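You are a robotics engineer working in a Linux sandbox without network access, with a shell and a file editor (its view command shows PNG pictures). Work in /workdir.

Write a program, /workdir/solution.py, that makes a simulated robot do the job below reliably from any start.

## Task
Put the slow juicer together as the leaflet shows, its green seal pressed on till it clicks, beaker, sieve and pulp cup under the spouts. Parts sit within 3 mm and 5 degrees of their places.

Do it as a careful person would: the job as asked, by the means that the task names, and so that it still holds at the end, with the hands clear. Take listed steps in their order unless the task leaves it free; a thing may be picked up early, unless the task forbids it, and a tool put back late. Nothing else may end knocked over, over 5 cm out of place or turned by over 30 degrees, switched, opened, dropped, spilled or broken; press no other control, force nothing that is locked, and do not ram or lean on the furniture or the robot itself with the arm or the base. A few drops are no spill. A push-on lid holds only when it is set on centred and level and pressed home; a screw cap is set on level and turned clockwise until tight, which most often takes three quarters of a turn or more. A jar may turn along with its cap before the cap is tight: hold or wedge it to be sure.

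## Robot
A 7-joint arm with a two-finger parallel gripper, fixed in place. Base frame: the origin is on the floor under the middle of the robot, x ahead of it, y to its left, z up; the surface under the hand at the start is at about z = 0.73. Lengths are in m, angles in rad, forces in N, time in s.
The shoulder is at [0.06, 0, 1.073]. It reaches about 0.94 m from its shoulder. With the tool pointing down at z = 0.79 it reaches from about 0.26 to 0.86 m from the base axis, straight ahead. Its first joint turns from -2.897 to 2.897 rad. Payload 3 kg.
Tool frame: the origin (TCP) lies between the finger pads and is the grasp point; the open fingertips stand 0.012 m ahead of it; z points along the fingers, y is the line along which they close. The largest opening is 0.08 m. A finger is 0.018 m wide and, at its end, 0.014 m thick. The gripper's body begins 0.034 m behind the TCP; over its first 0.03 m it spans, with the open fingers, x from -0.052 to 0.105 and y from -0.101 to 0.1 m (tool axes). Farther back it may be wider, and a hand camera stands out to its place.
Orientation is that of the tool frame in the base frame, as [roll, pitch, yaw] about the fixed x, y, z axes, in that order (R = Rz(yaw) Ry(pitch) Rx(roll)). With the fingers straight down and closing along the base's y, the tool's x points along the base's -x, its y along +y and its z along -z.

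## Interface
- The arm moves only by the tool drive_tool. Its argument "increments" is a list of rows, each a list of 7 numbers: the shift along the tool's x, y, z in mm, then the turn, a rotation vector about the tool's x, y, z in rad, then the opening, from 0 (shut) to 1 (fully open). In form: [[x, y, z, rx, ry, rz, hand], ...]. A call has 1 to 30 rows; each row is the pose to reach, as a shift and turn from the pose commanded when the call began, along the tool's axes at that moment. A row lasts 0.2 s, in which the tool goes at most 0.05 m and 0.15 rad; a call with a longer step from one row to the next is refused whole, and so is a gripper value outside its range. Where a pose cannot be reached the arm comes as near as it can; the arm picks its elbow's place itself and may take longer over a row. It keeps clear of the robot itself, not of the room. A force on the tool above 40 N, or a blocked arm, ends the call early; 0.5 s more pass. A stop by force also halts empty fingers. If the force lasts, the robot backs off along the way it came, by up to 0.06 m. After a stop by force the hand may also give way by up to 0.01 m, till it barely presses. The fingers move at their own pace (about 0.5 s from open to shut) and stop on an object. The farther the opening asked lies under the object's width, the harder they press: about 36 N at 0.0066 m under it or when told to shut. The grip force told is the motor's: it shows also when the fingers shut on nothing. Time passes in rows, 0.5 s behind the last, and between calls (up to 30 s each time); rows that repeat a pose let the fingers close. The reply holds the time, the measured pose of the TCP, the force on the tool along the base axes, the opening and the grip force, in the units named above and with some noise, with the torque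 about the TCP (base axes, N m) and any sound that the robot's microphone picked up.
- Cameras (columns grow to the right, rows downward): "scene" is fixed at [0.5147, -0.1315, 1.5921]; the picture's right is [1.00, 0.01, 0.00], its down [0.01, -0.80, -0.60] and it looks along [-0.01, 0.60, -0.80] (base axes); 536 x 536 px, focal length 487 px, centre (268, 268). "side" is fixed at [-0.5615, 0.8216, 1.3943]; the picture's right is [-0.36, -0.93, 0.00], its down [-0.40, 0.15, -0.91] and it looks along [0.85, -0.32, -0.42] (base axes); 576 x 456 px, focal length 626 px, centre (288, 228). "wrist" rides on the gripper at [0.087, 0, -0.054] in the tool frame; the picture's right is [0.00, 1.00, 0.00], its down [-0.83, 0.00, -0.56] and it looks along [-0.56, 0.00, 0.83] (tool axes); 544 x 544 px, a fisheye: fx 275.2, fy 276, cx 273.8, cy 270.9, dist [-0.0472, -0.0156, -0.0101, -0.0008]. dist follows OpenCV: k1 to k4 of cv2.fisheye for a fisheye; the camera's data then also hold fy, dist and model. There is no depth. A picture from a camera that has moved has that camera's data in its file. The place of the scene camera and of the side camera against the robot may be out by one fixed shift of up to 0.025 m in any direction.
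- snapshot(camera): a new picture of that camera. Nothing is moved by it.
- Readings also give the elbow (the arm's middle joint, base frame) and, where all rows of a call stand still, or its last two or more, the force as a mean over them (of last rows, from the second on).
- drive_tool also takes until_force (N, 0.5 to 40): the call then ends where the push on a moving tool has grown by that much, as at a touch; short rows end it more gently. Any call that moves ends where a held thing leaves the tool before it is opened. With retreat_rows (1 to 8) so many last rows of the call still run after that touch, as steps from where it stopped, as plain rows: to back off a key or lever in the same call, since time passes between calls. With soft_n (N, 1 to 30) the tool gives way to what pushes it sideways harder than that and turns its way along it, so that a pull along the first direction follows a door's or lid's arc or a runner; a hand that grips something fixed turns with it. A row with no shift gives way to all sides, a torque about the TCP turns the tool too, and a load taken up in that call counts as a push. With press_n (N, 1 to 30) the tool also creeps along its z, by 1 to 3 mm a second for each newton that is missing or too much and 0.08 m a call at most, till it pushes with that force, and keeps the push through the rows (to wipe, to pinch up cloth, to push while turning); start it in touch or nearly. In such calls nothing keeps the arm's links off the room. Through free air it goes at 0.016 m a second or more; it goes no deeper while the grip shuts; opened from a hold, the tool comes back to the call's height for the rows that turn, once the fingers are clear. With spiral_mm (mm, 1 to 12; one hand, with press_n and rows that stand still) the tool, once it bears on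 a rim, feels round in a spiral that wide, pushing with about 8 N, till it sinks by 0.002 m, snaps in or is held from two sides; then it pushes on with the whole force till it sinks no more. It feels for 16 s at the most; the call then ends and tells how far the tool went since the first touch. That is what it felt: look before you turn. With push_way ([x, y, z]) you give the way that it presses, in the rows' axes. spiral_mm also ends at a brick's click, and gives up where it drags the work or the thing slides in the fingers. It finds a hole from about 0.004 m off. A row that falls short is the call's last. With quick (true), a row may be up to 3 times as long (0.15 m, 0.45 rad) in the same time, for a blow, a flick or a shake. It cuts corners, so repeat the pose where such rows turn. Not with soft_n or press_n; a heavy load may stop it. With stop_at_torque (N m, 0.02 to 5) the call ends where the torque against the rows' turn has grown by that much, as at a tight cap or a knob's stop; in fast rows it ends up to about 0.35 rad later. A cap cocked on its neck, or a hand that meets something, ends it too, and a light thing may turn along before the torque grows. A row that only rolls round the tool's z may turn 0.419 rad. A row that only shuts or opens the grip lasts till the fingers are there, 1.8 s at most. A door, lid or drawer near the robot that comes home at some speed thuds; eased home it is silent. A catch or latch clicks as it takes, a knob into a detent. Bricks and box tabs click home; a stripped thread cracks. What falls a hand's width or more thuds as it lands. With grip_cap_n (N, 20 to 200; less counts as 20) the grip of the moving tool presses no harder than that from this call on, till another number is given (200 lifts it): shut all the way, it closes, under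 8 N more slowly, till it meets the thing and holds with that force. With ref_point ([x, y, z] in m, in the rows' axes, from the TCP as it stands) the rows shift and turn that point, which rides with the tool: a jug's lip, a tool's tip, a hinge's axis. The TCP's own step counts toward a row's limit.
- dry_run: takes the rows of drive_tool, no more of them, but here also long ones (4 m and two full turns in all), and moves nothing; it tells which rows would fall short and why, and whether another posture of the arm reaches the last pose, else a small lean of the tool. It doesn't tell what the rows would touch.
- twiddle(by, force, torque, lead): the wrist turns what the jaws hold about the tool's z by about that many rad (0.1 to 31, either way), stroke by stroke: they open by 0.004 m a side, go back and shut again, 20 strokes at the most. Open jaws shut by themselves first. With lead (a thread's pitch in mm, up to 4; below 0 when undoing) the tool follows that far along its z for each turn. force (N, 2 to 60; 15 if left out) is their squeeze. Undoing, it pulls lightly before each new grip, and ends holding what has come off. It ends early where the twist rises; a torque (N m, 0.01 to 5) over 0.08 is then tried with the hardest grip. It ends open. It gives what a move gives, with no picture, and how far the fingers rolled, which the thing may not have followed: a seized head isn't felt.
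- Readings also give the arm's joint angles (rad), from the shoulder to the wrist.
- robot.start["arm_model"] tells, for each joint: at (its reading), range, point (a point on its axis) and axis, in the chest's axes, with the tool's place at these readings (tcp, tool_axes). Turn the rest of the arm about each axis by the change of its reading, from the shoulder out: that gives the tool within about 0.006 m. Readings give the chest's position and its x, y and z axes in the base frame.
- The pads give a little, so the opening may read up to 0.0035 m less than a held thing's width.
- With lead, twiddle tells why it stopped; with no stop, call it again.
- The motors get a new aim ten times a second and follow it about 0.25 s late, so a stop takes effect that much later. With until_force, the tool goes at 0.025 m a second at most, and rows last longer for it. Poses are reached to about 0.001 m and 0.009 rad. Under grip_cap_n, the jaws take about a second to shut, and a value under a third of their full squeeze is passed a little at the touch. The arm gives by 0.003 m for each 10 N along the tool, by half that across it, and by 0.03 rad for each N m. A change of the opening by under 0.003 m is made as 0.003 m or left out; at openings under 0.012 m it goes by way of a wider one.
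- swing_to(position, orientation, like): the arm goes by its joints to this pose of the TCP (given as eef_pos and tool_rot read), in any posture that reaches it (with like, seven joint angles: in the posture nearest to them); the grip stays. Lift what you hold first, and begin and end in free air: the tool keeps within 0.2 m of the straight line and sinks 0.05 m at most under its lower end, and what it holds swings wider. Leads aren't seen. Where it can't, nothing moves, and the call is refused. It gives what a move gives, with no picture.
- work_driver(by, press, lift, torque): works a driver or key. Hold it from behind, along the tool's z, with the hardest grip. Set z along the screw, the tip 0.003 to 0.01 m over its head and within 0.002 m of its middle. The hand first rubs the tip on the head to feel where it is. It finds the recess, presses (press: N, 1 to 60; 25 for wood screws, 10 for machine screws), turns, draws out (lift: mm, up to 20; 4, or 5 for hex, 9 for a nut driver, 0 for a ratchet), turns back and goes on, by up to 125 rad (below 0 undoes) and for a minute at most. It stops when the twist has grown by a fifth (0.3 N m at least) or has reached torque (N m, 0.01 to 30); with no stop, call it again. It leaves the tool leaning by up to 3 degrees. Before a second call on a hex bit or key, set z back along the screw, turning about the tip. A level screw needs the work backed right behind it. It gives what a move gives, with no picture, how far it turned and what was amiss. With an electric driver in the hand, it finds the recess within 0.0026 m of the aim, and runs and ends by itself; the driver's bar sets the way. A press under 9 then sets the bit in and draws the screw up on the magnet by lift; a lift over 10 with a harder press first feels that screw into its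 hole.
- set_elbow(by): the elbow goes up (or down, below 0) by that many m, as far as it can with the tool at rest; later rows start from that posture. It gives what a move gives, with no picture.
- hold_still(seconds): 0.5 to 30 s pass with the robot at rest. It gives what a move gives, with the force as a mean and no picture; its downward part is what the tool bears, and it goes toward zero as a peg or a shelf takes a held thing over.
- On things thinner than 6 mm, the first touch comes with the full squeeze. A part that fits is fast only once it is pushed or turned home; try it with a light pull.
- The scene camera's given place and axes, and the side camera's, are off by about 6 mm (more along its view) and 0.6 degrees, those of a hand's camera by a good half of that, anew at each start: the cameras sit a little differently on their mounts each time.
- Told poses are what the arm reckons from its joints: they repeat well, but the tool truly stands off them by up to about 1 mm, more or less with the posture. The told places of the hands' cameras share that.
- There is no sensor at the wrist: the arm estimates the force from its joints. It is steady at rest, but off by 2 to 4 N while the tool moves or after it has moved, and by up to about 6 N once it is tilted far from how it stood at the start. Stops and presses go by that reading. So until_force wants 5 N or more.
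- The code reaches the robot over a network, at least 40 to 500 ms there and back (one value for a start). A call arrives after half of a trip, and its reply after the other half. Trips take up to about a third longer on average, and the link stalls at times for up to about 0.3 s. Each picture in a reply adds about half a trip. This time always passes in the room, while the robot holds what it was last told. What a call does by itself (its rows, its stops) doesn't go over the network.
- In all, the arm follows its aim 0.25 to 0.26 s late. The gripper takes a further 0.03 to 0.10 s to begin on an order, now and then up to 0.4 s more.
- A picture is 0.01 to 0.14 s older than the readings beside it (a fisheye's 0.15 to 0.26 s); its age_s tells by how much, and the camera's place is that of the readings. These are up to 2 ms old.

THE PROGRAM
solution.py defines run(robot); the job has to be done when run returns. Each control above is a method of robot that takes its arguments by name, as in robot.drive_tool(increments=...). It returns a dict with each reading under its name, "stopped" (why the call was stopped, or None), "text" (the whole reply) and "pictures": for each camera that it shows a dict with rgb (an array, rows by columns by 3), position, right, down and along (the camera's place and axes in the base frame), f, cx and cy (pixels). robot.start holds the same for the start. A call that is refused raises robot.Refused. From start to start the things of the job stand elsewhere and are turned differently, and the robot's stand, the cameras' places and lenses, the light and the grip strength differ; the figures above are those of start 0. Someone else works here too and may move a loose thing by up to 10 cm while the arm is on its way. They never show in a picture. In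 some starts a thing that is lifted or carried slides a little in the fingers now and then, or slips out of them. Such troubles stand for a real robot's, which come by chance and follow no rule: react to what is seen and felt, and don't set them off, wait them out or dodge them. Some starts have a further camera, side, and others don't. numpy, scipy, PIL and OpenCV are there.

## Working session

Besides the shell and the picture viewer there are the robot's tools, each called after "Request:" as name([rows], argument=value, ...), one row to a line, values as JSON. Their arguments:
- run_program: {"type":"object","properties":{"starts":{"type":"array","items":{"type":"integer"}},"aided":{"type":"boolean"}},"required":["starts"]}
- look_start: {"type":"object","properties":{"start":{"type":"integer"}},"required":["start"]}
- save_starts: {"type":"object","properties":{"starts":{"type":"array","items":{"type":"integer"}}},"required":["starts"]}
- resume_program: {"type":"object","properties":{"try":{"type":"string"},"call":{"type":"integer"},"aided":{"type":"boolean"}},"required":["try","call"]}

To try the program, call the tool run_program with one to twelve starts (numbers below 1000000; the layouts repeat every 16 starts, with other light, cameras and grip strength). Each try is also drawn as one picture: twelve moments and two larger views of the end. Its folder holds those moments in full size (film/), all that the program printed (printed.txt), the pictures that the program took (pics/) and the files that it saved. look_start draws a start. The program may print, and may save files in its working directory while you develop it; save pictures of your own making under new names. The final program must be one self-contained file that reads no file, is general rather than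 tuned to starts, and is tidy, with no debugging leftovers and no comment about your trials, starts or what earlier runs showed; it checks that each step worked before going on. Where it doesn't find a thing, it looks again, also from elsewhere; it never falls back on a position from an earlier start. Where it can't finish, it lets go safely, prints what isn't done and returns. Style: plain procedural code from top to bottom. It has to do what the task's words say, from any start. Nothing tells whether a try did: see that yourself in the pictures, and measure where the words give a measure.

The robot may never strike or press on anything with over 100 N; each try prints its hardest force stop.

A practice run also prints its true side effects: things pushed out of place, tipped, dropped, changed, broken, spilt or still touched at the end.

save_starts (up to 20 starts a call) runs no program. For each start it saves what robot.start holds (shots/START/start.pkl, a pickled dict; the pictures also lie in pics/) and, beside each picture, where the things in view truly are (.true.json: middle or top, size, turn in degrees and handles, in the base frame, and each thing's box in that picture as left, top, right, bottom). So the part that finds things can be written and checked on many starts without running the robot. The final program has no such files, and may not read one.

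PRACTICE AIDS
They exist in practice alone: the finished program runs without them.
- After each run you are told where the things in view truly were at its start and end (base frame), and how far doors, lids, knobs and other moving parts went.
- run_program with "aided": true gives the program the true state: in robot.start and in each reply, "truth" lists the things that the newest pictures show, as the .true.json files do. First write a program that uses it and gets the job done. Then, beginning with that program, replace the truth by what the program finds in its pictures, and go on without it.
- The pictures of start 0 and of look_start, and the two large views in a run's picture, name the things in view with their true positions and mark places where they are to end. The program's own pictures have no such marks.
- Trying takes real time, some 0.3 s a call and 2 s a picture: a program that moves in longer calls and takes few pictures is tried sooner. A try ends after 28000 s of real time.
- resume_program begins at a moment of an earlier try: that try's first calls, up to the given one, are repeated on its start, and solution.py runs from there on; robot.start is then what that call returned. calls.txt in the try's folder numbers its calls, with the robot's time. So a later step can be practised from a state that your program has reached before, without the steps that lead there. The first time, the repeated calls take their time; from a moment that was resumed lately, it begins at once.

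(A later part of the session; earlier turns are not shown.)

```bash
cd /workdir; cp dev/final_v3.py solution.py; cmp solution.py runs/080_start416/solution.py && echo restored; ls -d runs/08*; for r in runs/082*; do echo $r; sed -n '/MARK sieve /,$p' $r/log.txt | grep -v -E '^ +(File|raise|persist|\^|~)' | cut -c1-230 | head -60; done
```

```text
restored
runs/080_start416
runs/080_start417
runs/080_start418
runs/080_start419
runs/080_start420
runs/080_start421
runs/080_start422
runs/080_start426
runs/080_start427
runs/080_start428
runs/080_start429
runs/080_start430
runs/082_start500
runs/082_start505
runs/082_start500
MARK sieve 350.9
   take auger [ 0.  0. 73.] [10.  0.] True err [-1.9  0.4 -0. ] [(0.6, 0.74), (0.42, 0.73)]
   gripped auger t 370.4 p [0.6491, 0.0919, 0.807] F [1.2, 1.5, 0.5] w 0.0195 23.9
      truth auger ([0.648, 0.05, 0.76], 38.0, 99, [0.717, 0.803])
MARK toppled_auger 395.6
   LOCATE auger True [-51. -70.   0.] err [-15.2   6.3  17. ] [(0.46, 0.5), (0.42, 0.16)]
   take auger [ 0.  0. 73.] [40.  0.] True err [-15.2   6.3  17. ] [(0.42, 0.36)]
auger: it is no longer where it was.
   take auger [ 0.  0. 73.] [100.   0.] True err [-14.    4.9  17. ] [(0.42, 0.4)]
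auger: it is no longer where it was.
   check motor [-0.1 -0.1 -0. ] 0.55
   take auger [ 0.  0. 73.] [340.   0.] True err [-13.1   5.3  17. ] [(0.42, 0.4)]
auger: it is no longer where it was.
   check motor [-0.2 -0.6  0. ] 0.57
   take auger [ 0.  0. 73.] [70.  0.] True err [-13.9   3.5  17. ] [(0.45, 0.33), (0.42, 0.38)]
auger: it is no longer where it was.
   check motor [-0.2  0.5 -0. ] 0.57
   take auger [ 0.  0. 73.] [10.  0.] True err [-14.4   3.1  17. ] [(0.42, 0.43)]
auger: it is no longer where it was.
   check motor [-0.3  0.  -0. ] 0.56
   take auger [ 0.  0. 73.] [130.   0.] True err [-14.3   3.1  17. ] [(0.43, 0.4), (0.42, 0.27), (0.42, 0.46)]
auger: it is no longer where it was.
Traceback (most recent call last):
<run_path>.Setback: too many setbacks with the auger

   take pusher [ 0.  0. 78.] [40. 10.] True err [-1.6  0.1 -0.2] [(0.57, 0.8), (0.42, 0.79)]
   gripped pusher t 543.0 p [0.8115, 0.2473, 0.812] F [1.0, -0.5, -0.6] w 0.0426 23.6
      truth pusher ([0.804, 0.269, 0.754], 31.0, 86, [0.722, 0.786])
MARK toppled_pusher 569.8
   LOCATE pusher True [ 11. -12.  17.] err [ 18.1 -34.1  28.9] LYING [(0.57, 0.3), (0.51, 0.35), (0.42, 0.45), (-1.0, 0.96), (0.93, 0.84), (-1.0, 0.7), (0.81, 0.36), (-1.0, 0.56), (0.81, 0.31), (-1.0, 0.73), (0.42, 0.45)]
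pusher: there is no room for the hand.
   LOCATE pusher True [-10.  -6.   0.] err [  7.8 -40.1  28.9] LYING [(-1.0, 0.9), (0.93, 0.53), (-1.0, 0.82), (0.82, 0.48), (-1.0, 0.94), (0.8, 0.58), (-1.0, 0.96), (0.42, 0.95)]
pusher: there is no room for the hand.
   check motor [-0.1 -0.8  0. ] 0.57
pusher: there is no room for the hand.
   check motor [-0.  -0.5  0. ] 0.52
   LOCATE pusher True [10.  7. -0.] err [ 18.4 -33.6  28.9] LYING [(-1.0, 0.96), (0.93, 0.87), (-1.0, 0.49), (0.82, 0.36), (-1.0, 0.44), (0.78, 0.41), (-1.0, 0.84), (0.42, 0.54)]
pusher: there is no room for the hand.
   check motor [-0.1 -0.4  0. ] 0.54
pusher: there is no room for the hand.
   check motor [ 0.1 -0.1 -0. ] 0.55
pusher: there is no room for the hand.
Traceback (most recent call last):
<run_path>.Setback: too many setbacks with the pusher

runs/082_start505
MARK sieve 263.0
   take auger [ 0.  0. 73.] [40.  0.] True err [ 0.2 -0.7  0. ] [(0.62, 0.62), (0.42, 0.61)]
   gripped auger t 286.1 p [0.7178, -0.0711, 0.8072] F [-0.7, 0.3, -1.5] w 0.0194 27.7
      heard thud 304.0
      truth auger ([0.678, -0.203, 0.022], 26.0, 110, [-0.029, 0.074])
MARK toppled_auger 313.9
   LOCATE auger True [-190.  -31.   25.] err [-114.9  136.6  788.3] LYING [(0.45, 0.27), (0.44, 0.15), (0.42, 0.13), (-1.0, 0.84), (0.67, 0.37), (-1.0, 0.97), (0.56, 0.42), (-1.0, 0.59), (0.48, 0.32), (-1.0, 0.0), (0.42, 0.0)]
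   make room lid inf 8.298100485999221
   take lid [  0. -16.  86.] [40.  0.] True err [ 0.8 -1.3 -0. ] -0.2d [(0.6, 0.69), (0.49, 0.27), (0.43, 0.35), (0.42, 0.68)]
   gripped lid t 333.4 p [0.6264, 0.0369, 0.82] F [-0.8, -0.4, -0.6] w 0.0418 28.3
auger: there is no room for the hand.
   set down lid high by 0.2 t 349.9 p [0.6273, 0.0376, 0.8202] F [0.0, 1.4, 0.6] w 0.0418 28.3
   LOCATE auger True [-36.   8.   4.] err [-150.6  144.6  792.3] LYING [(-1.0, 0.69), (0.62, 0.33), (-1.0, 0.82), (0.59, 0.38), (-1.0, 0.65), (0.56, 0.41), (-1.0, 0.53), (0.42, 0.21)]
   take auger [ 0.  0. 76.] [-57. -44.] False err [-150.6  144.6  792.3] LYING [(-1.0, 0.39), (0.42, 0.0)]
auger: it is no longer where it was.
   check motor [ 0.3  1.3 -0.1] 0.43
   LOCATE auger True [-26.   4.  -0.] err [-177.   148.9  792.3] LYING [(-1.0, 0.77), (0.66, 0.28), (-1.0, 0.71), (0.6, 0.36), (-1.0, 0.64), (0.6, 0.33), (-1.0, 0.46), (0.42, 0.18)]
   take auger [ 0.  0. 76.] [-38. -44.] False err [-177.   148.9  792.3] LYING [(-1.0, 0.35), (0.42, 0.0)]
auger: it is no longer where it was.
   check motor [-0.   1.4 -0. ] 0.43
   LOCATE auger True [42. -4. -4.] err [-135.3  144.7  788.3] LYING [(-1.0, 0.75), (0.67, 0.34), (-1.0, 0.89), (0.61, 0.36), (-1.0, 0.72), (0.6, 0.34), (-1.0, 0.54), (0.42, 0.26)]
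   take auger [ 0.  0. 76.] [131. -44.] False err [-135.3  144.7  788.3] LYING [(-1.0, 0.8), (0.52, 0.25), (-1.0, 0.81), (0.5, 0.27), (-1.0, 0.85), (0.42, 0.2), (-1.0, 0.61), (0.42, 0.14)]
auger: it is no longer where it was.
   check motor [ 0.5  1.4 -0.1] 0.43
   LOCATE auger True [-32.   5.   4.] err [-167.2  149.8  792.3] LYING [(-1.0, 0.78), (0.64, 0.32), (-1.0, 0.68), (0.6, 0.38), (-1.0, 0.68), (0.56, 0.4), (-1.0, 0.41), (0.42, 0.22)]
   take auger [ 0.  0. 76.] [-39. -44.] False err [-167.2  149.8  792.3] LYING [(-1.0, 0.35), (0.42, 0.0)]
auger: it is no longer where it was.
   check motor [ 0.2  1.5 -0. ] 0.39
   LOCATE auger True [37. -5. -4.] err [-129.7  145.1  788.3] LYING [(-1.0, 0.74), (0.64, 0.33), (-1.0, 0.73), (0.61, 0.35), (-1.0, 0.71), (0.59, 0.34), (-1.0, 0.52), (0.42, 0.12)]
   take auger [ 0.  0. 76.] [131. -44.] False err [-129.7  145.1  788.3] LYING [(-1.0, 0.81), (0.54, 0.22), (-1.0, 0.81), (0.51, 0.29), (-1.0, 0.62), (0.42, 0.12)]
auger: it is no longer where it was.
Traceback (most recent call last):
<run_path>.Setback: too many setbacks with the auger

   take pusher [ 0.  0. 78.] [30. 20.] True err [ 0.4 -1.  -0.2] [(0.62, 0.77), (0.42, 0.77)]
   gripped pusher t 554.3 p [0.8842, 0.1052, 0.8122] F [-1.1, 1.2, -1.1] w 0.0427 28.4
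      truth pusher ([0.791, 0.152, 0.754], 127.0, 86, [0.725, 0.782])
MARK toppled_pusher 584.7
   LOCATE pusher True [-119.   29.    0.] err [-25.8 -17.7   9. ] [(0.64, 0.31), (0.52, 0.34), (0.42, 0.2)]
   take pusher [ 0.  0. 78.] [40.  0.] True err [-25.8 -17.7   9. ] [(0.61, 0.19), (0.42, 0.24)]
pusher: it is no longer where it was.
   take pusher [ 0.  0. 78.] [100.   0.] True err [-23.1 -16.1   9. ] [(0.66, 0.19), (0.42, 0.27)]
pusher: it is no longer where it was.
   check motor [-0.3  1.5 -0. ] 0.45
   take pusher [ 0.  0. 78.] [340.   0.] True err [-23.9 -16.2   9. ] [(0.63, 0.15), (0.42, 0.18)]
pusher: it is no longer where it was.
   check motor [ 0.1  1.4 -0. ] 0.48
   take pusher [ 0.  0. 78.] [70.  0.] True err [-23.2 -16.2   9. ] [(0.65, 0.2), (0.42, 0.23)]
pusher: it is no longer where it was.
   check motor [-0.1  1.2 -0.1] 0.46
   take pusher [ 0.  0. 78.] [10.  0.] True err [-23.5 -16.3   9. ] [(0.59, 0.17), (0.42, 0.27)]
pusher: it is no longer where it was.
   check motor [ 0.1  1.5 -0.1] 0.47
   take pusher [ 0.  0. 78.] [130.   0.] True err [-24.1 -15.9   9. ] [(0.47, 0.17), (0.42, 0.21)]
pusher: it is no longer where it was.
Traceback (most recent call last):
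<run_path>.Setback: too many setbacks with the pusher
```

```bash
cd /workdir && cmp solution.py dev/final_v3.py && cmp solution.py runs/080_start416/solution.py && echo identical && python3 -m py_compile solution.py && wc -l solution.py && grep -nE "truth|open\(|pickle|imwrite|\.save\(|np\.load" solution.py; ls runs | tail -20
```

```text
identical
1411 solution.py
076_start311
076_start312
076_start313
076_start314
076_start315
079_start215
080_start416
080_start417
080_start418
080_start419
080_start420
080_start421
080_start422
080_start426
080_start427
080_start428
080_start429
080_start430
082_start500
082_start505
```

```bash
cd /workdir && for d in runs/080_start*; do echo "== $d"; tail -n 6 $d/printed.txt; done; ls runs/080_start426; grep -nE "^\s*#|\"\"\"" solution.py | grep -iE "start [0-9]|trial|earlier|debug|run [0-9]" 
```

```text
== runs/080_start416
strainer: it is no longer where it was.
The juicer is put together.
== runs/080_start417
The juicer is put together.
== runs/080_start418
The juicer is put together.
== runs/080_start419
beaker: it is no longer where it was.
The juicer is put together.
== runs/080_start420
cup: it is no longer where it was.
The juicer is put together.
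== runs/080_start421
The juicer is put together.
== runs/080_start422
stopper: it is not between the fingers.
The juicer is put together.
== runs/080_start426
auger: it was not found.
auger: it was not found.
auger: it was not found.
auger: it was not found.
auger: it was not found.
Stopped: too many setbacks with the auger. Not done: auger, lid, pusher.
== runs/080_start427
The juicer is put together.
== runs/080_start428
pusher: it is no longer where it was.
The juicer is put together.
== runs/080_start429
cup: it is no longer where it was.
The juicer is put together.
== runs/080_start430
bowl: it slipped from the fingers.
The juicer is put together.
calls.txt
film
film.png
pics
printed.txt
solution.py
```

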